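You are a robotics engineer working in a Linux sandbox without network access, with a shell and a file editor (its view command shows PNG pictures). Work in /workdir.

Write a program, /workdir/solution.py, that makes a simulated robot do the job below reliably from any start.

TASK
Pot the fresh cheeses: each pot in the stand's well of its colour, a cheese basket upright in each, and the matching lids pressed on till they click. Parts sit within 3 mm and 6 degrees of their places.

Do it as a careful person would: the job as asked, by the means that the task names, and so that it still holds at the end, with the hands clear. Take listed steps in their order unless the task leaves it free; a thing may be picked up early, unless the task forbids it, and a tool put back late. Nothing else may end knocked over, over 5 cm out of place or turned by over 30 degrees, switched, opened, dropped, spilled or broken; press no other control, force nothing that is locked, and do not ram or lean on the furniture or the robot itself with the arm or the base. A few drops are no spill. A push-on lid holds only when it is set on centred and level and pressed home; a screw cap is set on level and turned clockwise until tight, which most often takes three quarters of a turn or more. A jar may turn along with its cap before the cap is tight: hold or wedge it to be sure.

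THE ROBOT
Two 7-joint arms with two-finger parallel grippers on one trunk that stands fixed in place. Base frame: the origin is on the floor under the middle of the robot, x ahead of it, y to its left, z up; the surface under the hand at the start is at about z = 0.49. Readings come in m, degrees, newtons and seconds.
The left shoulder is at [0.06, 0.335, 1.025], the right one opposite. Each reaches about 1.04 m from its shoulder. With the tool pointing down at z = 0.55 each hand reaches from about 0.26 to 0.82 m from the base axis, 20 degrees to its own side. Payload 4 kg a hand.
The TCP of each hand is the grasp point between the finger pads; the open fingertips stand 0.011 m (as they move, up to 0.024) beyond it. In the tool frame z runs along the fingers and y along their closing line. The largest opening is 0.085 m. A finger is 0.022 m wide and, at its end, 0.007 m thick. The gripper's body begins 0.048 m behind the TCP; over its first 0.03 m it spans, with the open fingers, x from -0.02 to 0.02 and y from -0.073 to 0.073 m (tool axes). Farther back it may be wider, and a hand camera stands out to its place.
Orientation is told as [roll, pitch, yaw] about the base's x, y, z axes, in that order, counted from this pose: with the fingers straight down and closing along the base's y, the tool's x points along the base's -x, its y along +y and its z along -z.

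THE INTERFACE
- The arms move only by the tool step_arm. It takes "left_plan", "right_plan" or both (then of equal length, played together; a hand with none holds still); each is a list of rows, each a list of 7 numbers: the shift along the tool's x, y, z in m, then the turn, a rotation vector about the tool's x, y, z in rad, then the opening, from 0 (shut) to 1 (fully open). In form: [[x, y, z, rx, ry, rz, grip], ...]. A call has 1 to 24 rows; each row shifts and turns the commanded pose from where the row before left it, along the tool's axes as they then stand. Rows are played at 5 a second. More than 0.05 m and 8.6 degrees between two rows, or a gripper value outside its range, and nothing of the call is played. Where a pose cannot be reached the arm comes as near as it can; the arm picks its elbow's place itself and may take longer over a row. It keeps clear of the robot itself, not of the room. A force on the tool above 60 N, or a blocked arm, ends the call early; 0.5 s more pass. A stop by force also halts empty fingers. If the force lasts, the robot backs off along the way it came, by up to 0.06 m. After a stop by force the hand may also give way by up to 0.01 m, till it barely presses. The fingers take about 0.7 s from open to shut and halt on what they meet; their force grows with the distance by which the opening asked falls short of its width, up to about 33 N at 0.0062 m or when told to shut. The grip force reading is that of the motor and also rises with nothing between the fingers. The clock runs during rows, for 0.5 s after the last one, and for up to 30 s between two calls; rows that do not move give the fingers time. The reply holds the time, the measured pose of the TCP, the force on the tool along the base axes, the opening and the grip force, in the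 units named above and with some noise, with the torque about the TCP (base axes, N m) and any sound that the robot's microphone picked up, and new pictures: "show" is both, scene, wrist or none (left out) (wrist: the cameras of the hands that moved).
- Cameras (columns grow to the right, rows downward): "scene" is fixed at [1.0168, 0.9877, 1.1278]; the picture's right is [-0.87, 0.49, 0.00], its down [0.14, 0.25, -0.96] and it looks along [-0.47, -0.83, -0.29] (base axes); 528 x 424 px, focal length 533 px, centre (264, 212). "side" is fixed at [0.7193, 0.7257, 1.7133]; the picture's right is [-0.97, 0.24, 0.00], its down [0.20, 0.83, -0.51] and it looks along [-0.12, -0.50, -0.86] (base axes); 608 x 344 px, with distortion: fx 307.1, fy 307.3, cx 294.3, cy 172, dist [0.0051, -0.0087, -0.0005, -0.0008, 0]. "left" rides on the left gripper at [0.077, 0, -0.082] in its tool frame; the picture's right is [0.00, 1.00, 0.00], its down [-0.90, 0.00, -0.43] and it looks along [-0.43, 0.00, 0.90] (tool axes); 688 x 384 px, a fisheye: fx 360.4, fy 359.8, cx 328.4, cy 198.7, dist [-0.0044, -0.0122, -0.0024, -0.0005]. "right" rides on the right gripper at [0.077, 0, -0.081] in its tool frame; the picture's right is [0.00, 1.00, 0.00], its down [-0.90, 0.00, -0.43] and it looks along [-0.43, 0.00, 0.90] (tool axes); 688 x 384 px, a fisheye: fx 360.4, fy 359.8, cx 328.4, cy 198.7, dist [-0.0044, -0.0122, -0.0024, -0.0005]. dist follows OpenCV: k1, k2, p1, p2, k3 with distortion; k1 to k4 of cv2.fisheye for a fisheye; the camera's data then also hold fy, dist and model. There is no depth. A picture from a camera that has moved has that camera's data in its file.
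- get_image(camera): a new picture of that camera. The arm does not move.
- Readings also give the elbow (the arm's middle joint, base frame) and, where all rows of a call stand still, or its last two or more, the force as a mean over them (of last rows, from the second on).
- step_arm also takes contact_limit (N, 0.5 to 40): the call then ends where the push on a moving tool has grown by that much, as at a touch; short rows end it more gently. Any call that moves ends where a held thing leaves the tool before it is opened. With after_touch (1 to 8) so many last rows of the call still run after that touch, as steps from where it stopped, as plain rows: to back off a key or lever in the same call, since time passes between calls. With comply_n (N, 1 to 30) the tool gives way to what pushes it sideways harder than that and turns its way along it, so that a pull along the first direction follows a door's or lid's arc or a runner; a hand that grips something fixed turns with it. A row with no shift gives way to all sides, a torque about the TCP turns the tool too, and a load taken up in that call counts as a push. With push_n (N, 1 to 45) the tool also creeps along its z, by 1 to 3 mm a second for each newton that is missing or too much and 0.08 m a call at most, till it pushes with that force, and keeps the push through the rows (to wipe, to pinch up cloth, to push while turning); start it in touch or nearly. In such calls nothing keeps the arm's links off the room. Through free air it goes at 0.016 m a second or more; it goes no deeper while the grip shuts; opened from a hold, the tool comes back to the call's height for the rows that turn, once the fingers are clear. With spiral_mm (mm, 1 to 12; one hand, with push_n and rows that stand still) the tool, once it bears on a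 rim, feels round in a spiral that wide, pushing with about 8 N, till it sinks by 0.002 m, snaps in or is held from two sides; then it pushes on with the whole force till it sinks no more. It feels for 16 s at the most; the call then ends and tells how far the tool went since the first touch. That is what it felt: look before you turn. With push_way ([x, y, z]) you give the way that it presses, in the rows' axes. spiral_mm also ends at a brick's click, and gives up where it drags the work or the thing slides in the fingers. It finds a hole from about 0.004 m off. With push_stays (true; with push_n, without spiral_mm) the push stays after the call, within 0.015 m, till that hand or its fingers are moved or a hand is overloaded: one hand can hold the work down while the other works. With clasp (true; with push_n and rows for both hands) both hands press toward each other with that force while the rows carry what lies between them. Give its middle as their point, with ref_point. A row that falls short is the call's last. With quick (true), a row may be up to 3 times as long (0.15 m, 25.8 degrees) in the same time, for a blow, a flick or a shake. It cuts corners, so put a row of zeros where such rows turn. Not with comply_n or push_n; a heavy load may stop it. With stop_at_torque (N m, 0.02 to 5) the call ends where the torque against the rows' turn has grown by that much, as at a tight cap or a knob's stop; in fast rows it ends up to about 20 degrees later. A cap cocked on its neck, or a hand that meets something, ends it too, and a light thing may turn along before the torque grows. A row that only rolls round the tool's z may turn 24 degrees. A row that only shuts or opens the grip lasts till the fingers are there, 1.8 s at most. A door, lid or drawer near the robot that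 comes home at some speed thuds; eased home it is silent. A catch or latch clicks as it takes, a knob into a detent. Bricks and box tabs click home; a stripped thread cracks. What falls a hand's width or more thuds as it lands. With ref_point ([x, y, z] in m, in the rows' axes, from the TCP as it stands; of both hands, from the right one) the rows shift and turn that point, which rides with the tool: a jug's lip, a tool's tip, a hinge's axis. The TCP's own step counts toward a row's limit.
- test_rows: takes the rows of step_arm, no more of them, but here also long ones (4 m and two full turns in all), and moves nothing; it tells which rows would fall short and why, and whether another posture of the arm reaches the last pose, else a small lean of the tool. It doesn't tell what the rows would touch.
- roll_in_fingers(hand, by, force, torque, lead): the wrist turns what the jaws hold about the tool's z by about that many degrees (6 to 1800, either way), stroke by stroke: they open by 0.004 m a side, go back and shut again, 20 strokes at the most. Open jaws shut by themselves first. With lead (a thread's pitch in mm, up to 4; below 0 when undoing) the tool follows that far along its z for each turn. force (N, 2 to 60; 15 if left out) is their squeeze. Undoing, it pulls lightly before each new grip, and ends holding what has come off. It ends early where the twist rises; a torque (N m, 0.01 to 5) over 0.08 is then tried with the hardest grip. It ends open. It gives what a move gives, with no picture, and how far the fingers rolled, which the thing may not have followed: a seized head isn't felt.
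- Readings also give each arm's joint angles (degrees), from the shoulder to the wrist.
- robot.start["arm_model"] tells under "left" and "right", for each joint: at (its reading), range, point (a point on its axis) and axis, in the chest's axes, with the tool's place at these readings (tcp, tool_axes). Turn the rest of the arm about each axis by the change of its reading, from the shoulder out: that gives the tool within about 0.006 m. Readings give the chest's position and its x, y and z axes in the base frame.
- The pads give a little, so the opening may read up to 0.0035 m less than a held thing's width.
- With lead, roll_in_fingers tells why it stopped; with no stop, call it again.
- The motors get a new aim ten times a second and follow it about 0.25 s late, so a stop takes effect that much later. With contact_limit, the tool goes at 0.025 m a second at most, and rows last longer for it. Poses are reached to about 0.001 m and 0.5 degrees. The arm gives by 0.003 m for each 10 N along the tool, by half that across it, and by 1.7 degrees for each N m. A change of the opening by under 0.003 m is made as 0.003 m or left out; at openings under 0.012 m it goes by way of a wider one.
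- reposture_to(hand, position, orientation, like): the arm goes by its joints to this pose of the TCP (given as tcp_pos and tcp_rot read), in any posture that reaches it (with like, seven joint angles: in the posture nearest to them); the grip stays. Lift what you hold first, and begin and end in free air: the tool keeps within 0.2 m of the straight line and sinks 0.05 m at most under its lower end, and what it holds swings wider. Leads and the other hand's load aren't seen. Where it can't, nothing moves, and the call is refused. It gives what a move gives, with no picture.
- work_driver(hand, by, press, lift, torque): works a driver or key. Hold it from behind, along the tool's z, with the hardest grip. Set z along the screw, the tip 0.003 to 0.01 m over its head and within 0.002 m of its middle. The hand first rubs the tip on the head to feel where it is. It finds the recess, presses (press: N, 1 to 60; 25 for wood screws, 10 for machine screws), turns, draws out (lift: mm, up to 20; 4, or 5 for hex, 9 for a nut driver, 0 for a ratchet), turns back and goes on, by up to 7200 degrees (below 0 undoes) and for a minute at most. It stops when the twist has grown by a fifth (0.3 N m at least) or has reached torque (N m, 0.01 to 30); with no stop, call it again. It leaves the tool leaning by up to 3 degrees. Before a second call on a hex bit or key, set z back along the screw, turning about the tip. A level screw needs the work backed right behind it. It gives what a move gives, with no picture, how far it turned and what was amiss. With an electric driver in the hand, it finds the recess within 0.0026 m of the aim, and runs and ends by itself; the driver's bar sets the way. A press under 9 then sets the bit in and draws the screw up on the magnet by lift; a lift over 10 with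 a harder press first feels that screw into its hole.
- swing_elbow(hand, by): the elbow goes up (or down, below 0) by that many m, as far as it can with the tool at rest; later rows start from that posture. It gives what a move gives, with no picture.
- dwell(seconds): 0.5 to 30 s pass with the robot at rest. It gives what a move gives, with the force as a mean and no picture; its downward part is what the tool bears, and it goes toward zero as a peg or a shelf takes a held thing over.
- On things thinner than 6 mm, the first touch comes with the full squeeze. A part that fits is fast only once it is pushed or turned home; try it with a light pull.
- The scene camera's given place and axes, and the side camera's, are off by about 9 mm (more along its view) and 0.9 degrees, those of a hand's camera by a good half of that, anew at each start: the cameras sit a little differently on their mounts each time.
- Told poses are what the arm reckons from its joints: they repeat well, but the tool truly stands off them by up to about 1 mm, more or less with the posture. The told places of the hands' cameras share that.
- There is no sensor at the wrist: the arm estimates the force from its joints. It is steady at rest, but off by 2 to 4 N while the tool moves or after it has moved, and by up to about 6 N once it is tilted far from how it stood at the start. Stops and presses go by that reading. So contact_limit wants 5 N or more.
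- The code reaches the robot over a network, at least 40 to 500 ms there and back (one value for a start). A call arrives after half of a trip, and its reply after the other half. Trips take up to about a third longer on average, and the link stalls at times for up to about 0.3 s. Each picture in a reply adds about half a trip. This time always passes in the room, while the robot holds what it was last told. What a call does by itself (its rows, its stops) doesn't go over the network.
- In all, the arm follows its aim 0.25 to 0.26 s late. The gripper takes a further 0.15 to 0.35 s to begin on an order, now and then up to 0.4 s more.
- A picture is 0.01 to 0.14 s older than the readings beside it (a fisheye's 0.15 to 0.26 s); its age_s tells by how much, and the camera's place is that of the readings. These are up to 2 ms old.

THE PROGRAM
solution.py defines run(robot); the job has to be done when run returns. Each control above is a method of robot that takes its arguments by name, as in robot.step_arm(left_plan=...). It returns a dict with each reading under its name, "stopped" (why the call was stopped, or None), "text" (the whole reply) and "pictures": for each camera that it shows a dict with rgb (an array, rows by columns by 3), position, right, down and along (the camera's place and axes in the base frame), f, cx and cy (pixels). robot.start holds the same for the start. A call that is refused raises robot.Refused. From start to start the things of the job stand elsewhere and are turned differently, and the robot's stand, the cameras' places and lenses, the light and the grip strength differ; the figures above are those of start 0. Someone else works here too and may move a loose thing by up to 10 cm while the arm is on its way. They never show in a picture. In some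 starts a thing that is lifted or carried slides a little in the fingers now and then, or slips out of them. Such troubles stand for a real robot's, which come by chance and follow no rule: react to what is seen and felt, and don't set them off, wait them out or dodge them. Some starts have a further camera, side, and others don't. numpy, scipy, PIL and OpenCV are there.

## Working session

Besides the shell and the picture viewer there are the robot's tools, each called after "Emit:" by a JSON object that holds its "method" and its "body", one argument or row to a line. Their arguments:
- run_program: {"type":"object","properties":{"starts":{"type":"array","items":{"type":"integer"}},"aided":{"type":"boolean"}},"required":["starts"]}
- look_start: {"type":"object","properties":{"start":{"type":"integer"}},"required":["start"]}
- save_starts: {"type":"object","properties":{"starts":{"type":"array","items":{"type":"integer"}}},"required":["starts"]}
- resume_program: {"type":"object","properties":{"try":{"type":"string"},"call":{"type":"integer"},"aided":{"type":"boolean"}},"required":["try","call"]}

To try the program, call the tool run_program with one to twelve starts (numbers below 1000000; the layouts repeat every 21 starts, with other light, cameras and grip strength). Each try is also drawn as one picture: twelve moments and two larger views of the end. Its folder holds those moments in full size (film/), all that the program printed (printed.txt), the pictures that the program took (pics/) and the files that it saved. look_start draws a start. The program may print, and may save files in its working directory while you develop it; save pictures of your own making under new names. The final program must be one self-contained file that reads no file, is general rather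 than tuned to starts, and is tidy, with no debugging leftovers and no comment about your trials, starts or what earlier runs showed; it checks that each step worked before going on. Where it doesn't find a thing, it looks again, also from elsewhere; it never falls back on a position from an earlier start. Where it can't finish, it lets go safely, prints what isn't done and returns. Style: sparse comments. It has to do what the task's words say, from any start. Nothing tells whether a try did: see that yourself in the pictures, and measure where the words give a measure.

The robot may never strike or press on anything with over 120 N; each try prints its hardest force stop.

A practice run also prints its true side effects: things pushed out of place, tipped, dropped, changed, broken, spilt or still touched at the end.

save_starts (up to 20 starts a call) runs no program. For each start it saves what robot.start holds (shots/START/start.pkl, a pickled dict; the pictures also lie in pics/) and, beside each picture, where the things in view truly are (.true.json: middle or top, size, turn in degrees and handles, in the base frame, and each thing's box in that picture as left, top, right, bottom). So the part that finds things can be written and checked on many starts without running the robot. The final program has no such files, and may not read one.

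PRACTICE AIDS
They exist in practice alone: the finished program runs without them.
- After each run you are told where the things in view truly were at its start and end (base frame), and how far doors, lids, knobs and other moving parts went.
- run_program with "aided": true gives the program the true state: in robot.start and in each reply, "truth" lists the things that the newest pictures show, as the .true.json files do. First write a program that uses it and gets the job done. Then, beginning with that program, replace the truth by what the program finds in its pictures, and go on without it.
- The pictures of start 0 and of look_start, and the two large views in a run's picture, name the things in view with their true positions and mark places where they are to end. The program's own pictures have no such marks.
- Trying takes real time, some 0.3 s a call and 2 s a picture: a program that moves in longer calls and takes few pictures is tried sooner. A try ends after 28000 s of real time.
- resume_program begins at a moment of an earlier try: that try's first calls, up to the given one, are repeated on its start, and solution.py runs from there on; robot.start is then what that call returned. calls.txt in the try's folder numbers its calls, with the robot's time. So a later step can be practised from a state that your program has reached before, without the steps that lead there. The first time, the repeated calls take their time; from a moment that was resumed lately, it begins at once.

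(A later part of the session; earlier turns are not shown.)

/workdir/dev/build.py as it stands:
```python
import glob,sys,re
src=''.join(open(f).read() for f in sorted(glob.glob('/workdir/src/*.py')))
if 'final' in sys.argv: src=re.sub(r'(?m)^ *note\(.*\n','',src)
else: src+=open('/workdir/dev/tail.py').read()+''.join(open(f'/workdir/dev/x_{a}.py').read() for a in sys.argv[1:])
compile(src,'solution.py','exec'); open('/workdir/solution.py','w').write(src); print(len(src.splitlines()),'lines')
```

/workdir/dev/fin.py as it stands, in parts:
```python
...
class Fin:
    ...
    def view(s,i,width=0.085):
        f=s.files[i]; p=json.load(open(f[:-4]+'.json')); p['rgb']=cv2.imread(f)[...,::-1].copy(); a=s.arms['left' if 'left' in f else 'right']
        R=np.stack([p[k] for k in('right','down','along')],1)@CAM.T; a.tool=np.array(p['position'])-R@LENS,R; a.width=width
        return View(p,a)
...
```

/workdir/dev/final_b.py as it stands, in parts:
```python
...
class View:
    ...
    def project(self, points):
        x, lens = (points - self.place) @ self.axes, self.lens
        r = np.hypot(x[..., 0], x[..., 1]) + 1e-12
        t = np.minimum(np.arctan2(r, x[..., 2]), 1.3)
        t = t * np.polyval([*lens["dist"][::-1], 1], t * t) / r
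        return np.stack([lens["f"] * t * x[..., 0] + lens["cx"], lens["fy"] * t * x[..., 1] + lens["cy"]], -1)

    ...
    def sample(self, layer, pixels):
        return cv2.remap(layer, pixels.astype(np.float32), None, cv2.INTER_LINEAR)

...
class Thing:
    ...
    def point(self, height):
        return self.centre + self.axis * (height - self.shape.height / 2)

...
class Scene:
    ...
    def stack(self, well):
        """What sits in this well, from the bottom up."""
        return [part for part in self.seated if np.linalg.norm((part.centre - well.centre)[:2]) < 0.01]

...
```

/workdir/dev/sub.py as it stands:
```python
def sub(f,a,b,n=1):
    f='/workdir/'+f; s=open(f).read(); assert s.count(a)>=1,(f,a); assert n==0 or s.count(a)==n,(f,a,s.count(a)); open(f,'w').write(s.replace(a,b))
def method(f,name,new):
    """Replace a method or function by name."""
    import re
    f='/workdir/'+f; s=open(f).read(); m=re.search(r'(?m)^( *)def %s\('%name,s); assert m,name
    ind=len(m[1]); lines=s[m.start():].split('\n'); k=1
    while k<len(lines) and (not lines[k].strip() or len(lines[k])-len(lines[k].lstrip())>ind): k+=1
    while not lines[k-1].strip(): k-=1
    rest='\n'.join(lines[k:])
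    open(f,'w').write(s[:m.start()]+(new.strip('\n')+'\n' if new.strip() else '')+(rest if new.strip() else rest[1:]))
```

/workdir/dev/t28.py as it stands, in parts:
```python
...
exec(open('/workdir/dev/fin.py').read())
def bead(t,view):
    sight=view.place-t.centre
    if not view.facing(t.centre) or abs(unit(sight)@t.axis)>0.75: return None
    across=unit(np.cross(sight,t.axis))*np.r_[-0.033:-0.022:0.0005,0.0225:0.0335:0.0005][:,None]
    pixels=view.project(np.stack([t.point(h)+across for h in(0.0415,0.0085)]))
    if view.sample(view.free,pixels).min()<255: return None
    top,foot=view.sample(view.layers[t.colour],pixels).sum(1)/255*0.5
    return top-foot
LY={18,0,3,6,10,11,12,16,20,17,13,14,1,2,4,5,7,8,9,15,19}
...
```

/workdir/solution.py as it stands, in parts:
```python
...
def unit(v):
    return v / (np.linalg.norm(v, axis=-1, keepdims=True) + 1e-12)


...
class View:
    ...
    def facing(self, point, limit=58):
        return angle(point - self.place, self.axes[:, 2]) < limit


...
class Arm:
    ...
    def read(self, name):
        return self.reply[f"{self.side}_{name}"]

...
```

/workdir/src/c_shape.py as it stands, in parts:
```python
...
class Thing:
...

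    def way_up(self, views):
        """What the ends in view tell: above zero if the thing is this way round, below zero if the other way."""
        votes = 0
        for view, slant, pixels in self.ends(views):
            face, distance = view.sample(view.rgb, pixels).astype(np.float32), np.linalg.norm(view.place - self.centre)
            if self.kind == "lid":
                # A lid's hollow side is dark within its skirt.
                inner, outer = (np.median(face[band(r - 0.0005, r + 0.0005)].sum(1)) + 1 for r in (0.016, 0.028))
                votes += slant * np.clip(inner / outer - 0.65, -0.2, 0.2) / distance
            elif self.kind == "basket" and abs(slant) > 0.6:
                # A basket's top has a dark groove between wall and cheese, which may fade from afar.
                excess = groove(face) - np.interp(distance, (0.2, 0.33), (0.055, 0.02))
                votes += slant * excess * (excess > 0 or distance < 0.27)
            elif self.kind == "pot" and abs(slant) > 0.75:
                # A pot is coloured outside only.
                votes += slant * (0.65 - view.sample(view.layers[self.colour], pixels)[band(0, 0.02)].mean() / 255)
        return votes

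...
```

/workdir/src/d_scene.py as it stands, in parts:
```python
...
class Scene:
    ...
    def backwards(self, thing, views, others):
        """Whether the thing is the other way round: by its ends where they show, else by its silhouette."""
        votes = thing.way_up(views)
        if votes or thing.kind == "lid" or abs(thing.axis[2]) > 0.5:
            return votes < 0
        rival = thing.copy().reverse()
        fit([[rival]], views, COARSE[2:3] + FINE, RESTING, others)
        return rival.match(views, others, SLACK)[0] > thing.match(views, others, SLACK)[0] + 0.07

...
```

```bash
cd /workdir; python3 - <<'E'
import sys; sys.path.insert(0,'dev')
from sub import *
sub('dev/t28.py',"""    pixels=view.project(np.stack([t.point(h)+across for h in(0.0415,0.0085)]))
    if view.sample(view.free,pixels).min()<255: return None
    top,foot=view.sample(view.layers[t.colour],pixels).sum(1)/255*0.5
    return top-foot""","""    pixels=view.project(np.stack([t.point(h)+across for h in np.arange(0.002,0.049,0.001)]))
    if view.sample(view.free,pixels).min()<255: return None
    w=view.sample(view.layers[t.colour],pixels).sum(1)/255*0.5
    return w[-14:].max()-w[:14].max()""")
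E
(OMP_NUM_THREADS=1 timeout 560 python3 dev/t28.py 0 > /tmp/a0 2>&1 &  OMP_NUM_THREADS=1 timeout 560 python3 dev/t28.py 1 > /tmp/a1 2>&1; wait); sort -k2,2n -k3,3 /tmp/a0 /tmp/a1 | tr -s ' ' | cut -d' ' -f1,3,6- | cut -c1-150
```

```text
420 yellow [ 1. -0.1] [3.8 3.4 4. 3.3 3.5] [3.7, 5.4]
441 yellow [ 1. -0.1] [ 4.1 2.9 -0.4 0.4] [4.4, 4.4]
504 yellow [ 1. -0.1] [2.2 3.3 3.2 0.8 1.8 2.7] [5.1, 6.1]
426 green [1. 0.1] [2.5 4.2 5. ] [3.0, 3.9]
447 green [1. 0.1] [5.1 3.2 2.2 4.9 4.3] [3.6, 4.3]
510 green [1. 0.1] [2.5 4.5 4.4] [3.2, 5.1]
451 red [-1. -0.1] [5.8 4.9] [6.0, 6.3]
514 red [-1. -0.1] [5.9 5.7 4.8] [6.2, 6.1]
452 green [ 1. -0.] [5.6 3.9 3.2 0.7 3.6] [5.2, 6.4]
515 green [-1. 0.1] [-2.3 -5.1 -4.4 -1.3] [-6.6, -7.9]
453 green [1. 0.] [ 1.4 -0.5 3.3 4.1] [4.8, 3.6]
516 green [1. 0.] [2.6 1. 3.9 4.4] [3.4, 4.8]
459 red [-1. 0.] [5.1 4.8] [3.7, 4.8]
501 red [-1. 0.] [5.6 4.9 5.1 4.9] [3.1, 4.3]
522 red [-1. 0.] [5.5 4.8 4.9] [2.8, 4.0]
503 yellow [1. 0.] [ 3. -0. 4.2 3.3] [4.7, 5.4]
```

```bash
cd /workdir; python3 - <<'E'
import sys; sys.path.insert(0,'dev')
from sub import *
sub('src/c_shape.py','''    def way_up(self, views):
        """What the ends in view tell: above zero if the thing is this way round, below zero if the other way."""
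        votes = 0
''','''    def bead(self, view):
        """How much wider a pot looks near its top than near its foot, or zero if the view does not tell."""
        sight = unit(view.place - self.centre)
        if not view.facing(self.centre) or abs(sight @ self.axis) > 0.75:
            return 0.0
        across = unit(np.cross(sight, self.axis)) * np.r_[-68:-44, 45:69][:, None] * 0.0005
        pixels = view.project(np.stack([self.point(height) + across for height in np.arange(0.002, 0.049, 0.001)]))
        glaze = view.sample(view.layers[self.colour], pixels) / 255
        wider = (glaze[-14:].sum(1).max() - glaze[:14].sum(1).max()) * 0.0005
        clear = view.sample(view.free, pixels).min() == 255 and glaze[:, [0, -1]].max() < 0.5
        return wider if clear and abs(wider) > 0.0015 else 0.0

    def way_up(self, views):
        """What the views tell: above zero if the thing is this way round, below zero if the other way."""
        if self.kind == "pot" and abs(self.axis[2]) < 0.5:
            # A lying pot's base mirrors the work top and can pass for its mouth.
            return sum(map(self.bead, views))
        votes = 0
''')
sub('src/d_scene.py','by its ends where they show, else by its silhouette','by its telltale marks where they show, else by its silhouette')
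sub('dev/t28.py','def bead(t,view):','def bead(t,view): return round(t.bead(view)*1000,1) or None\ndef old(t,view):')
E
(OMP_NUM_THREADS=1 timeout 560 python3 dev/t28.py 0 > /tmp/a0 2>&1 &  OMP_NUM_THREADS=1 timeout 560 python3 dev/t28.py 1 > /tmp/a1 2>&1; wait); sort -k2,2n -k3,3 /tmp/a0 /tmp/a1 | tr -s ' ' | cut -d' ' -f1,3,6- | cut -c1-150;  python3 dev/build.py final; awk 'length>120' solution.py; cp solution.py dev/final_c.py
```

```text
420 yellow [ 1. -0.1] [3.8 3.4 3.7 3.3 3.5] [3.7, 5.4]
441 yellow [ 1. -0.1] [4.1] [4.4, 4.4]
504 yellow [ 1. -0.1] [2.2 3.3 2.9 1.8 2.7] [5.1, 6.1]
426 green [1. 0.1] [2.4 4.2 5. ] [3.0, 3.9]
447 green [1. 0.1] [5.1 3.1 1.8 4.9 4.3] [3.6, 4.3]
510 green [1. 0.1] [2.2 4.5 4.4] [3.2, 5.1]
451 red [-1. -0.1] [5.8 4.9] [6.0, 6.3]
514 red [-1. -0.1] [5.9 5.7 4.8] [6.2, 6.1]
452 green [ 1. -0.] [5.6 3.8 2.7 3.7] [5.2, 6.4]
515 green [ 1. -0.1] [5.3 4.3 4. 3.5 2.5] [5.6, 6.5]
453 green [1. 0.] [3.3 4.1] [4.8, 3.6]
516 green [1. 0.] [2.5 3.9 4.4] [3.4, 4.8]
459 red [-1. 0.] [5.1 4.8] [3.7, 4.8]
501 red [-1. 0.] [5.6 4.9 5.1 4.9] [3.1, 4.3]
522 red [-1. 0.] [5.5 4.8 4.9] [2.8, 4.0]
503 yellow [1. 0.] [3. 4.2 3.3] [4.7, 5.4]
1497 lines
```

Emit:
{"method": "run_program", "body": {
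  "starts": [524,525,526,527,528,529,530,531,532,535,536,543]
}}

```text
start 524: the program ran to its end; ended at 560 s after 339 calls; force stops 0; side effects: none; picture: runs/022_start524/film.png
truly, at the start (base frame, m): pot stand middle [0.61, 0.28, 0.798], turned -90.0 degrees; red cheese pot middle [0.473, 0.331, 0.809], turned 173.0 degrees; cheese basket middle [0.511, 0.531, 0.813], turned 107.0 degrees; blue cheese pot middle [0.545, 0.125, 0.809], turned -90.0 degrees; cheese basket middle [0.569, 0.035, 0.813], turned 20.0 degrees; green cheese pot middle [0.69, 0.134, 0.809], turned -99.0 degrees; cheese basket middle [0.725, 0.045, 0.813], turned 19.0 degrees; yellow cheese pot middle [0.796, 0.232, 0.797], turned 72.0 degrees; cheese basket middle [0.7, 0.53, 0.813], turned -55.0 degrees; red pot lid middle [0.744, -0.092, 0.791], turned -137.0 degrees; blue pot lid middle [0.643, 0.638, 0.795], turned 15.0 degrees; green pot lid middle [0.54, 0.608, 0.795], turned 180.0 degrees; yellow pot lid middle [0.552, -0.122, 0.789], turned 141.0 degrees; black work board middle [0.6, 0.28, 0.777], turned -90.0 degrees
truly, at the end (base frame, m): pot stand middle [0.611, 0.28, 0.798], turned -90.0 degrees; red cheese pot middle [0.565, 0.327, 0.823], turned -77.0 degrees; cheese basket middle [0.658, 0.327, 0.831], turned 107.0 degrees; blue cheese pot middle [0.565, 0.231, 0.823], turned -120.0 degrees; cheese basket middle [0.565, 0.231, 0.831], turned -41.0 degrees; green cheese pot middle [0.658, 0.327, 0.823], turned 112.0 degrees; cheese basket middle [0.566, 0.326, 0.831], turned -20.0 degrees; yellow cheese pot middle [0.657, 0.233, 0.823], turned 64.0 degrees; cheese basket middle [0.657, 0.233, 0.831], turned -87.0 degrees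; red pot lid middle [0.565, 0.327, 0.853], turned -128.0 degrees; blue pot lid middle [0.565, 0.231, 0.853], turned 15.0 degrees; green pot lid middle [0.658, 0.327, 0.853], turned -180.0 degrees; yellow pot lid middle [0.657, 0.233, 0.853], turned -110.0 degrees; black work board middle [0.6, 0.28, 0.777], turned -90.0 degrees
All four cheeses are potted.

start 525: the program ran to its end; ended at 662 s after 333 calls; force stops 0; side effects: none; picture: runs/022_start525/film.png
truly, at the start (base frame, m): pot stand middle [0.61, 0.18, 0.798], turned -90.0 degrees; red cheese pot middle [0.457, 0.245, 0.809], turned 94.0 degrees; cheese basket middle [0.562, 0.424, 0.813], turned -109.0 degrees; blue cheese pot middle [0.545, 0.025, 0.809], turned -90.0 degrees; cheese basket middle [0.558, -0.065, 0.813], turned 93.0 degrees; green cheese pot middle [0.66, 0.025, 0.809], turned -90.0 degrees; cheese basket middle [0.74, -0.178, 0.813], turned 95.0 degrees; yellow cheese pot middle [0.794, 0.322, 0.798], turned 87.0 degrees; cheese basket middle [0.636, 0.357, 0.813], turned -80.0 degrees; red pot lid middle [0.694, -0.071, 0.795], turned 131.0 degrees; blue pot lid middle [0.729, 0.569, 0.791], turned 140.0 degrees; green pot lid middle [0.451, 0.421, 0.795], turned -30.0 degrees; yellow pot lid middle [0.533, -0.188, 0.795], turned 20.0 degrees; black work board middle [0.6, 0.18, 0.777], turned -90.0 degrees
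truly, at the end (base frame, m): pot stand middle [0.611, 0.18, 0.798], turned -90.0 degrees; red cheese pot middle [0.566, 0.228, 0.823], turned 93.0 degrees; cheese basket middle [0.567, 0.227, 0.831], turned -168.0 degrees; blue cheese pot middle [0.566, 0.131, 0.823], turned -119.0 degrees; cheese basket middle [0.657, 0.133, 0.831], turned 52.0 degrees; green cheese pot middle [0.658, 0.227, 0.823], turned -121.0 degrees; cheese basket middle [0.658, 0.226, 0.831], turned 81.0 degrees; yellow cheese pot middle [0.658, 0.132, 0.823], turned -163.0 degrees; cheese basket middle [0.566, 0.13, 0.831], turned -138.0 degrees; red pot lid middle [0.566, 0.228, 0.853], turned 132.0 degrees; blue pot lid middle [0.566, 0.131, 0.853], turned 9.0 degrees; green pot lid middle [0.658, 0.227, 0.853], turned 51.0 degrees; yellow pot lid middle [0.658, 0.132, 0.853], turned 41.0 degrees
Looking again: something new lies next to the basket
All four cheeses are potted.

start 526: the program ran to its end; ended at 433 s after 297 calls; force stops 0; side effects: none; picture: runs/022_start526/film.png
truly, at the start (base frame, m): pot stand middle [0.61, 0.18, 0.798], turned -90.0 degrees; red cheese pot middle [0.515, 0.329, 0.809], turned 84.0 degrees; cheese basket middle [0.557, 0.494, 0.813], turned 12.0 degrees; blue cheese pot middle [0.545, 0.025, 0.809], turned -90.0 degrees; cheese basket middle [0.574, -0.046, 0.813], turned -33.0 degrees; green cheese pot middle [0.7, 0.03, 0.809], turned -134.0 degrees; cheese basket middle [0.711, -0.147, 0.813], turned -177.0 degrees; yellow cheese pot middle [0.727, 0.357, 0.809], turned 179.0 degrees; cheese basket middle [0.651, 0.364, 0.813], turned 171.0 degrees; red pot lid middle [0.624, -0.153, 0.795], turned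 -9.0 degrees; blue pot lid middle [0.695, 0.531, 0.795], turned -13.0 degrees; green pot lid middle [0.437, 0.453, 0.791], turned -47.0 degrees; yellow pot lid middle [0.511, -0.181, 0.795], turned 94.0 degrees; black work board middle [0.6, 0.18, 0.777], turned -90.0 degrees
truly, at the end (base frame, m): pot stand middle [0.61, 0.18, 0.798], turned -90.0 degrees; red cheese pot middle [0.565, 0.227, 0.823], turned -6.0 degrees; cheese basket middle [0.657, 0.132, 0.831], turned 10.0 degrees; blue cheese pot middle [0.565, 0.131, 0.823], turned -120.0 degrees; cheese basket middle [0.565, 0.226, 0.831], turned -95.0 degrees; green cheese pot middle [0.657, 0.226, 0.823], turned 166.0 degrees; cheese basket middle [0.657, 0.225, 0.831], turned 125.0 degrees; yellow cheese pot middle [0.657, 0.132, 0.823], turned 58.0 degrees; cheese basket middle [0.565, 0.13, 0.831], turned 111.0 degrees; red pot lid middle [0.565, 0.227, 0.853], turned 60.0 degrees; blue pot lid middle [0.565, 0.131, 0.853], turned -102.0 degrees; green pot lid middle [0.657, 0.226, 0.853], turned -145.0 degrees; yellow pot lid middle [0.657, 0.132, 0.853], turned 124.0 degrees
Looking again: the red lid is not where it was
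All four cheeses are potted.

start 527: the program ran to its end; ended at 454 s after 303 calls; force stops 0; side effects: none; picture: runs/022_start527/film.png
truly, at the start (base frame, m): pot stand middle [0.658, 0.123, 0.798], turned -90.0 degrees; red cheese pot middle [0.593, 0.278, 0.809], turned -90.0 degrees; cheese basket middle [0.566, 0.361, 0.813], turned 31.0 degrees; blue cheese pot middle [0.593, -0.032, 0.809], turned -90.0 degrees; cheese basket middle [0.639, -0.11, 0.813], turned 104.0 degrees; green cheese pot middle [0.797, 0.029, 0.809], turned 10.0 degrees; cheese basket middle [0.68, -0.175, 0.813], turned -4.0 degrees; yellow cheese pot middle [0.69, 0.318, 0.809], turned 48.0 degrees; cheese basket middle [0.793, 0.281, 0.813], turned 3.0 degrees; red pot lid middle [0.69, -0.269, 0.792], turned 155.0 degrees; blue pot lid middle [0.7, 0.418, 0.795], turned 102.0 degrees; green pot lid middle [0.526, 0.446, 0.795], turned -11.0 degrees; yellow pot lid middle [0.526, -0.177, 0.795], turned 148.0 degrees; black work board middle [0.648, 0.123, 0.777], turned -90.0 degrees
truly, at the end (base frame, m): pot stand middle [0.658, 0.123, 0.798], turned -90.0 degrees; red cheese pot middle [0.613, 0.17, 0.823], turned -150.0 degrees; cheese basket middle [0.704, 0.172, 0.831], turned -31.0 degrees; blue cheese pot middle [0.613, 0.074, 0.823], turned 20.0 degrees; cheese basket middle [0.613, 0.17, 0.831], turned 175.0 degrees; green cheese pot middle [0.704, 0.172, 0.823], turned -62.0 degrees; cheese basket middle [0.704, 0.075, 0.831], turned 48.0 degrees; yellow cheese pot middle [0.705, 0.074, 0.823], turned 30.0 degrees; cheese basket middle [0.613, 0.075, 0.831], turned -48.0 degrees; red pot lid middle [0.613, 0.17, 0.853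], turned 122.0 degrees; blue pot lid middle [0.613, 0.074, 0.853], turned 102.0 degrees; green pot lid middle [0.704, 0.172, 0.853], turned -71.0 degrees; yellow pot lid middle [0.705, 0.074, 0.853], turned 139.0 degrees
Looking again: the yellow lid is not where it was
All four cheeses are potted.

start 528: the program ran to its end; ended at 522 s after 335 calls; force stops 0; side effects: none; picture: runs/022_start528/film.png
truly, at the start (base frame, m): pot stand middle [0.61, 0.13, 0.798], turned -90.0 degrees; red cheese pot middle [0.525, 0.299, 0.809], turned -17.0 degrees; cheese basket middle [0.394, 0.389, 0.792], turned 89.0 degrees; blue cheese pot middle [0.545, -0.025, 0.809], turned -90.0 degrees; cheese basket middle [0.547, -0.147, 0.813], turned 47.0 degrees; green cheese pot middle [0.707, -0.025, 0.809], turned 22.0 degrees; cheese basket middle [0.725, -0.169, 0.813], turned 166.0 degrees; yellow cheese pot middle [0.74, 0.331, 0.809], turned -79.0 degrees; cheese basket middle [0.626, 0.393, 0.813], turned 92.0 degrees; red pot lid middle [0.614, -0.229, 0.795], turned 77.0 degrees; blue pot lid middle [0.701, 0.481, 0.795], turned 29.0 degrees; green pot lid middle [0.58, 0.465, 0.795], turned -168.0 degrees; yellow pot lid middle [0.471, -0.254, 0.792], turned 145.0 degrees; black work board middle [0.6, 0.13, 0.777], turned -90.0 degrees
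truly, at the end (base frame, m): pot stand middle [0.611, 0.13, 0.798], turned -90.0 degrees; red cheese pot middle [0.566, 0.178, 0.823], turned -145.0 degrees; cheese basket middle [0.657, 0.178, 0.831], turned -174.0 degrees; blue cheese pot middle [0.566, 0.082, 0.823], turned -90.0 degrees; cheese basket middle [0.566, 0.179, 0.831], turned 47.0 degrees; green cheese pot middle [0.658, 0.178, 0.823], turned -9.0 degrees; cheese basket middle [0.657, 0.082, 0.831], turned -135.0 degrees; yellow cheese pot middle [0.658, 0.082, 0.823], turned -109.0 degrees; cheese basket middle [0.567, 0.082, 0.831], turned 34.0 degrees; red pot lid middle [0.566, 0.178, 0.853], turned 167.0 degrees; blue pot lid middle [0.566, 0.082, 0.853], turned -31.0 degrees; green pot lid middle [0.658, 0.179, 0.853], turned 132.0 degrees; yellow pot lid middle [0.658, 0.082, 0.853], turned -92.0 degrees
Looking again: the red pot is not where it was
All four cheeses are potted.

start 529: the program ran to its end; ended at 569 s after 342 calls; force stops 0; side effects: none; picture: runs/022_start529/film.png
truly, at the start (base frame, m): pot stand middle [0.591, 0.183, 0.798], turned -73.0 degrees; red cheese pot middle [0.484, 0.399, 0.809], turned 16.0 degrees; cheese basket middle [0.706, 0.493, 0.813], turned -165.0 degrees; blue cheese pot middle [0.545, 0.025, 0.809], turned -90.0 degrees; cheese basket middle [0.513, -0.117, 0.813], turned 156.0 degrees; green cheese pot middle [0.769, 0.138, 0.803], turned 115.0 degrees; cheese basket middle [0.612, -0.085, 0.813], turned 92.0 degrees; yellow cheese pot middle [0.655, 0.39, 0.809], turned -21.0 degrees; cheese basket middle [0.808, 0.279, 0.792], turned -88.0 degrees; red pot lid middle [0.686, -0.185, 0.795], turned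 163.0 degrees; blue pot lid middle [0.609, 0.546, 0.795], turned -15.0 degrees; green pot lid middle [0.499, 0.5, 0.795], turned -94.0 degrees; yellow pot lid middle [0.516, -0.226, 0.789], turned -72.0 degrees; black work board middle [0.6, 0.18, 0.777], turned -90.0 degrees
truly, at the end (base frame, m): pot stand middle [0.592, 0.183, 0.798], turned -73.0 degrees; red cheese pot middle [0.535, 0.216, 0.823], turned 5.0 degrees; cheese basket middle [0.624, 0.241, 0.831], turned 166.0 degrees; blue cheese pot middle [0.562, 0.123, 0.823], turned -180.0 degrees; cheese basket middle [0.649, 0.149, 0.831], turned 93.0 degrees; green cheese pot middle [0.623, 0.241, 0.823], turned -74.0 degrees; cheese basket middle [0.562, 0.122, 0.831], turned 123.0 degrees; yellow cheese pot middle [0.65, 0.149, 0.823], turned -111.0 degrees; cheese basket middle [0.535, 0.216, 0.831], turned -140.0 degrees; red pot lid middle [0.535, 0.216, 0.853], turned -97.0 degrees; blue pot lid middle [0.562, 0.123, 0.853], turned -45.0 degrees; green pot lid middle [0.623, 0.241, 0.853], turned -124.0 degrees; yellow pot lid middle [0.65, 0.149, 0.853], turned -144.0 degrees
All four cheeses are potted.

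start 530: the program ran to its end; ended at 636 s after 318 calls; force stops 0; side effects: none; picture: runs/022_start530/film.png
truly, at the start (base frame, m): pot stand middle [0.61, 0.13, 0.798], turned -90.0 degrees; red cheese pot middle [0.499, 0.288, 0.809], turned -27.0 degrees; cheese basket middle [0.633, 0.496, 0.813], turned 111.0 degrees; blue cheese pot middle [0.521, -0.038, 0.809], turned -1.0 degrees; cheese basket middle [0.473, -0.231, 0.813], turned 87.0 degrees; green cheese pot middle [0.742, -0.016, 0.809], turned -174.0 degrees; cheese basket middle [0.631, -0.12, 0.813], turned -171.0 degrees; yellow cheese pot middle [0.769, 0.31, 0.803], turned 175.0 degrees; cheese basket middle [0.636, 0.349, 0.813], turned 103.0 degrees; red pot lid middle [0.758, -0.153, 0.793], turned 26.0 degrees; blue pot lid middle [0.465, 0.417, 0.795], turned 0.0 degrees; green pot lid middle [0.739, 0.498, 0.792], turned -82.0 degrees; yellow pot lid middle [0.579, -0.246, 0.795], turned 66.0 degrees; black work board middle [0.6, 0.13, 0.777], turned -90.0 degrees
truly, at the end (base frame, m): pot stand middle [0.61, 0.13, 0.798], turned -90.0 degrees; red cheese pot middle [0.565, 0.177, 0.823], turned -27.0 degrees; cheese basket middle [0.566, 0.178, 0.831], turned 112.0 degrees; blue cheese pot middle [0.565, 0.081, 0.823], turned -91.0 degrees; cheese basket middle [0.657, 0.177, 0.831], turned 111.0 degrees; green cheese pot middle [0.657, 0.177, 0.823], turned 125.0 degrees; cheese basket middle [0.658, 0.082, 0.831], turned -110.0 degrees; yellow cheese pot middle [0.657, 0.082, 0.823], turned 5.0 degrees; cheese basket middle [0.565, 0.081, 0.831], turned 40.0 degrees; red pot lid middle [0.565, 0.177, 0.853], turned 95.0 degrees; blue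 pot lid middle [0.565, 0.081, 0.853], turned 79.0 degrees; green pot lid middle [0.657, 0.177, 0.853], turned 174.0 degrees; yellow pot lid middle [0.657, 0.082, 0.853], turned 117.0 degrees
Looking again: something new lies next to the yellow lid
All four cheeses are potted.

start 531: the program ran to its end; ended at 523 s after 330 calls; force stops 0; side effects: none; picture: runs/022_start531/film.png
truly, at the start (base frame, m): pot stand middle [0.61, 0.23, 0.798], turned -90.0 degrees; red cheese pot middle [0.429, 0.326, 0.802], turned -13.0 degrees; cheese basket middle [0.545, 0.47, 0.813], turned -90.0 degrees; blue cheese pot middle [0.533, 0.046, 0.809], turned 66.0 degrees; cheese basket middle [0.527, -0.189, 0.799], turned 116.0 degrees; green cheese pot middle [0.795, 0.145, 0.797], turned -88.0 degrees; cheese basket middle [0.626, -0.026, 0.813], turned 134.0 degrees; yellow cheese pot middle [0.77, 0.275, 0.803], turned -42.0 degrees; cheese basket middle [0.681, 0.456, 0.813], turned 0.0 degrees; red pot lid middle [0.723, -0.107, 0.795], turned 142.0 degrees; blue pot lid middle [0.614, 0.593, 0.795], turned -73.0 degrees; green pot lid middle [0.508, 0.548, 0.795], turned -149.0 degrees; yellow pot lid middle [0.514, -0.09, 0.795], turned -21.0 degrees; black work board middle [0.6, 0.23, 0.777], turned -90.0 degrees
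truly, at the end (base frame, m): pot stand middle [0.61, 0.23, 0.798], turned -90.0 degrees; red cheese pot middle [0.565, 0.278, 0.823], turned 76.0 degrees; cheese basket middle [0.565, 0.278, 0.831], turned -150.0 degrees; blue cheese pot middle [0.565, 0.182, 0.823], turned -24.0 degrees; cheese basket middle [0.657, 0.278, 0.831], turned 136.0 degrees; green cheese pot middle [0.657, 0.277, 0.823], turned -101.0 degrees; cheese basket middle [0.657, 0.181, 0.831], turned 133.0 degrees; yellow cheese pot middle [0.657, 0.182, 0.823], turned -155.0 degrees; cheese basket middle [0.565, 0.182, 0.831], turned 2.0 degrees; red pot lid middle [0.565, 0.278, 0.853], turned 102.0 degrees; blue pot lid middle [0.565, 0.182, 0.853], turned -133.0 degrees; green pot lid middle [0.657, 0.277, 0.853], turned 152.0 degrees; yellow pot lid middle [0.657, 0.182, 0.853], turned -21.0 degrees; black work board middle [0.6, 0.23, 0.777], turned -90.0 degrees
All four cheeses are potted.

start 532: the program ran to its end; ended at 521 s after 341 calls; force stops 0; side effects: none; picture: runs/022_start532/film.png
truly, at the start (base frame, m): pot stand middle [0.61, 0.13, 0.798], turned -90.0 degrees; red cheese pot middle [0.545, 0.285, 0.809], turned -90.0 degrees; cheese basket middle [0.602, 0.366, 0.813], turned 135.0 degrees; blue cheese pot middle [0.539, -0.018, 0.809], turned -81.0 degrees; cheese basket middle [0.545, -0.11, 0.813], turned -90.0 degrees; green cheese pot middle [0.66, -0.025, 0.809], turned -90.0 degrees; cheese basket middle [0.717, -0.101, 0.813], turned -64.0 degrees; yellow cheese pot middle [0.719, 0.338, 0.809], turned -21.0 degrees; cheese basket middle [0.807, 0.163, 0.792], turned 93.0 degrees; red pot lid middle [0.642, -0.18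, 0.795], turned 174.0 degrees; blue pot lid middle [0.704, 0.465, 0.795], turned -139.0 degrees; green pot lid middle [0.575, 0.466, 0.795], turned 6.0 degrees; yellow pot lid middle [0.492, -0.209, 0.795], turned 98.0 degrees; black work board middle [0.6, 0.13, 0.777], turned -90.0 degrees
truly, at the end (base frame, m): pot stand middle [0.61, 0.13, 0.798], turned -90.0 degrees; red cheese pot middle [0.565, 0.177, 0.823], turned -90.0 degrees; cheese basket middle [0.565, 0.083, 0.831], turned 72.0 degrees; blue cheese pot middle [0.565, 0.082, 0.823], turned -119.0 degrees; cheese basket middle [0.564, 0.177, 0.831], turned -132.0 degrees; green cheese pot middle [0.657, 0.177, 0.823], turned -149.0 degrees; cheese basket middle [0.657, 0.178, 0.831], turned 9.0 degrees; yellow cheese pot middle [0.657, 0.081, 0.823], turned 168.0 degrees; cheese basket middle [0.657, 0.081, 0.831], turned -48.0 degrees; red pot lid middle [0.565, 0.177, 0.853], turned -86.0 degrees; blue pot lid middle [0.565, 0.082, 0.853], turned -169.0 degrees; green pot lid middle [0.657, 0.177, 0.853], turned 10.0 degrees; yellow pot lid middle [0.657, 0.081, 0.853], turned 29.0 degrees
Looking again: the left arm was stopped: stopped in row 5 (left hand): the held thing left the tool; the commanded pose is now the measured one
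All four cheeses are potted.

start 535: the program ran to its end; ended at 556 s after 349 calls; force stops 0; side effects: none; picture: runs/022_start535/film.png
truly, at the start (base frame, m): pot stand middle [0.61, 0.23, 0.798], turned -90.0 degrees; red cheese pot middle [0.403, 0.333, 0.797], turned -80.0 degrees; cheese basket middle [0.522, 0.491, 0.813], turned -7.0 degrees; blue cheese pot middle [0.529, 0.042, 0.809], turned 167.0 degrees; cheese basket middle [0.547, -0.082, 0.813], turned 83.0 degrees; green cheese pot middle [0.77, 0.172, 0.803], turned 114.0 degrees; cheese basket middle [0.73, -0.048, 0.813], turned -87.0 degrees; yellow cheese pot middle [0.636, 0.507, 0.809], turned -65.0 degrees; cheese basket middle [0.812, 0.424, 0.792], turned 91.0 degrees; red pot lid middle [0.728, -0.125, 0.795], turned -158.0 degrees; blue pot lid middle [0.69, 0.603, 0.795], turned -53.0 degrees; green pot lid middle [0.54, 0.558, 0.795], turned 180.0 degrees; yellow pot lid middle [0.524, -0.169, 0.79], turned 10.0 degrees; black work board middle [0.6, 0.23, 0.777], turned -90.0 degrees
truly, at the end (base frame, m): pot stand middle [0.61, 0.23, 0.798], turned -90.0 degrees; red cheese pot middle [0.565, 0.278, 0.823], turned 2.0 degrees; cheese basket middle [0.565, 0.181, 0.831], turned -9.0 degrees; blue cheese pot middle [0.565, 0.181, 0.823], turned 167.0 degrees; cheese basket middle [0.657, 0.279, 0.831], turned 22.0 degrees; green cheese pot middle [0.657, 0.278, 0.823], turned -65.0 degrees; cheese basket middle [0.657, 0.181, 0.831], turned -94.0 degrees; yellow cheese pot middle [0.657, 0.182, 0.823], turned -159.0 degrees; cheese basket middle [0.565, 0.278, 0.831], turned -178.0 degrees; red pot lid middle [0.565, 0.278, 0.853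], turned -177.0 degrees; blue pot lid middle [0.565, 0.181, 0.853], turned -82.0 degrees; green pot lid middle [0.657, 0.278, 0.853], turned 121.0 degrees; yellow pot lid middle [0.657, 0.182, 0.853], turned 91.0 degrees; black work board middle [0.6, 0.23, 0.777], turned -90.0 degrees
Looking again: the left arm was stopped: stopped in row 5 (left hand): the held thing left the tool; the commanded pose is now the measured one
All four cheeses are potted.

start 536: the program ran to its end; ended at 541 s after 338 calls; force stops 0; side effects: none; picture: runs/022_start536/film.png
truly, at the start (base frame, m): pot stand middle [0.573, 0.141, 0.798], turned -85.0 degrees; red cheese pot middle [0.473, 0.312, 0.809], turned -69.0 degrees; cheese basket middle [0.607, 0.434, 0.813], turned -14.0 degrees; blue cheese pot middle [0.536, -0.099, 0.809], turned -80.0 degrees; cheese basket middle [0.549, -0.28, 0.799], turned -106.0 degrees; green cheese pot middle [0.798, 0.182, 0.797], turned 69.0 degrees; cheese basket middle [0.617, -0.109, 0.813], turned 45.0 degrees; yellow cheese pot middle [0.74, 0.321, 0.809], turned -111.0 degrees; cheese basket middle [0.614, 0.339, 0.813], turned 51.0 degrees; red pot lid middle [0.721, -0.196, 0.795], turned 146.0 degrees; blue pot lid middle [0.7, 0.442, 0.795], turned -38.0 degrees; green pot lid middle [0.44, 0.433, 0.791], turned -48.0 degrees; yellow pot lid middle [0.536, -0.18, 0.795], turned 79.0 degrees; black work board middle [0.601, 0.126, 0.777], turned -91.0 degrees
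truly, at the end (base frame, m): pot stand middle [0.573, 0.14, 0.798], turned -85.0 degrees; red cheese pot middle [0.524, 0.185, 0.823], turned 21.0 degrees; cheese basket middle [0.524, 0.185, 0.831], turned -71.0 degrees; blue cheese pot middle [0.532, 0.088, 0.823], turned -51.0 degrees; cheese basket middle [0.616, 0.192, 0.831], turned -126.0 degrees; green cheese pot middle [0.616, 0.192, 0.823], turned 111.0 degrees; cheese basket middle [0.624, 0.097, 0.831], turned 136.0 degrees; yellow cheese pot middle [0.624, 0.096, 0.823], turned -140.0 degrees; cheese basket middle [0.532, 0.089, 0.831], turned -9.0 degrees; red pot lid middle [0.524, 0.185, 0.853], turned -114.0 degrees; blue pot lid middle [0.532, 0.088, 0.853], turned -67.0 degrees; green pot lid middle [0.616, 0.192, 0.853], turned -157.0 degrees; yellow pot lid middle [0.624, 0.096, 0.853], turned 170.0 degrees
Looking again: the blue pot is not where it was
All four cheeses are potted.

start 543: the program ran to its end; ended at 630 s after 392 calls; force stops 0; side effects: none; picture: runs/022_start543/film.png
truly, at the start (base frame, m): pot stand middle [0.66, 0.13, 0.798], turned -90.0 degrees; red cheese pot middle [0.458, 0.25, 0.797], turned 71.0 degrees; cheese basket middle [0.636, 0.379, 0.813], turned 179.0 degrees; blue cheese pot middle [0.595, -0.025, 0.809], turned -90.0 degrees; cheese basket middle [0.596, -0.314, 0.792], turned 1.0 degrees; green cheese pot middle [0.819, -0.02, 0.803], turned -19.0 degrees; cheese basket middle [0.703, -0.174, 0.813], turned 162.0 degrees; yellow cheese pot middle [0.71, 0.285, 0.809], turned -90.0 degrees; cheese basket middle [0.78, 0.349, 0.813], turned 98.0 degrees; red pot lid middle [0.789, -0.13, 0.795], turned -5.0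 degrees; blue pot lid middle [0.532, 0.364, 0.795], turned -162.0 degrees; green pot lid middle [0.756, 0.487, 0.795], turned 58.0 degrees; yellow pot lid middle [0.57, -0.18, 0.795], turned -1.0 degrees; black work board middle [0.65, 0.13, 0.777], turned -90.0 degrees
truly, at the end (base frame, m): pot stand middle [0.66, 0.13, 0.798], turned -90.0 degrees; red cheese pot middle [0.615, 0.177, 0.823], turned -29.0 degrees; cheese basket middle [0.616, 0.176, 0.831], turned 118.0 degrees; blue cheese pot middle [0.615, 0.08, 0.823], turned 140.0 degrees; cheese basket middle [0.707, 0.176, 0.831], turned -88.0 degrees; green cheese pot middle [0.707, 0.177, 0.823], turned -134.0 degrees; cheese basket middle [0.706, 0.08, 0.831], turned 101.0 degrees; yellow cheese pot middle [0.706, 0.08, 0.823], turned -110.0 degrees; cheese basket middle [0.616, 0.08, 0.831], turned 37.0 degrees; red pot lid middle [0.615, 0.177, 0.853], turned 36.0 degrees; blue pot lid middle [0.615, 0.08, 0.853], turned 138.0 degrees; green pot lid middle [0.707, 0.177, 0.853], turned -23.0 degrees; yellow pot lid middle [0.706, 0.08, 0.853], turned -11.0 degrees
Looking again: the left arm was stopped: stopped in row 5 (left hand): the held thing left the tool; the commanded pose is now the measured one
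Looking again: the right arm was stopped: stopped in row 5 (right hand): the held thing left the tool; the commanded pose is now the measured one
Looking again: the right arm was stopped: stopped in row 21 (right hand): the held thing left the tool; the commanded pose is now the measured one
All four cheeses are potted.
```

```bash
cd /workdir; cmp solution.py runs/022_start543/solution.py && echo "same as tested"; grep -nE "note\(|open\(|pickle|truth|traceback" solution.py; grep -c "left the tool" runs/022_*/printed.txt | grep -v ':0'; python3 dev/t27.py 022_
```

```text
same as tested
runs/022_start532/printed.txt:1
runs/022_start535/printed.txt:1
runs/022_start543/printed.txt:3
```

View /workdir/v/a.png

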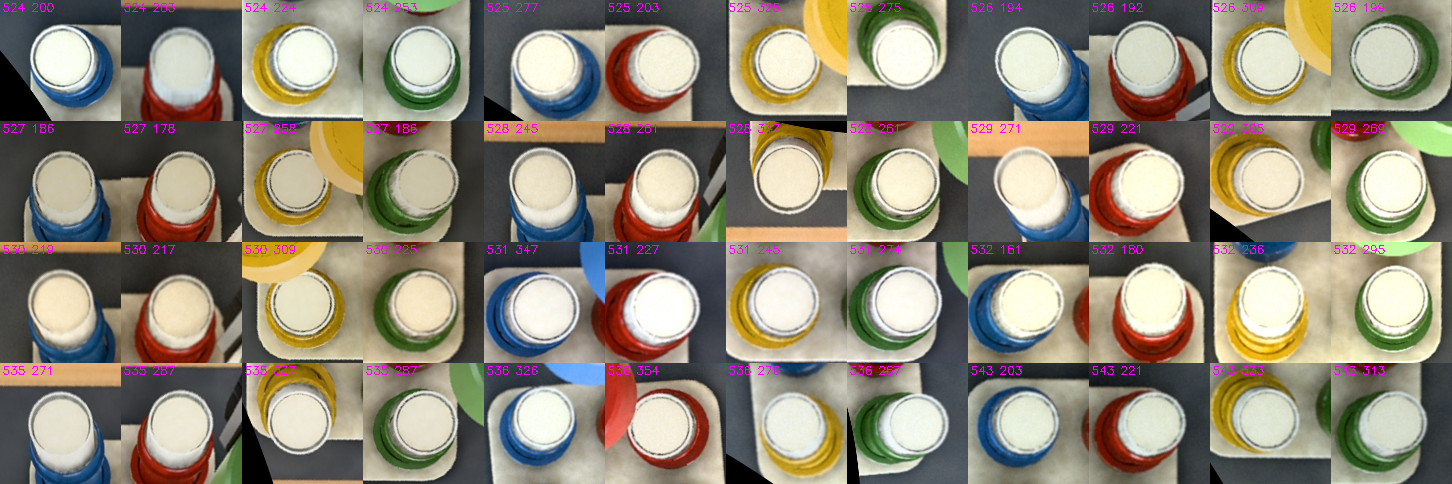

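```bash
cd /workdir && cmp solution.py dev/final_c.py && echo same_as_tested && python3 -c "import ast;ast.parse(open('solution.py').read());print('parses')" && wc -l solution.py && grep -nE "open\(|pickle|imwrite|imread|truth|np\.load|np\.save" solution.py || echo "no file access or truth use"
```

```text
same_as_tested
parses
1497 solution.py
no file access or truth use
```

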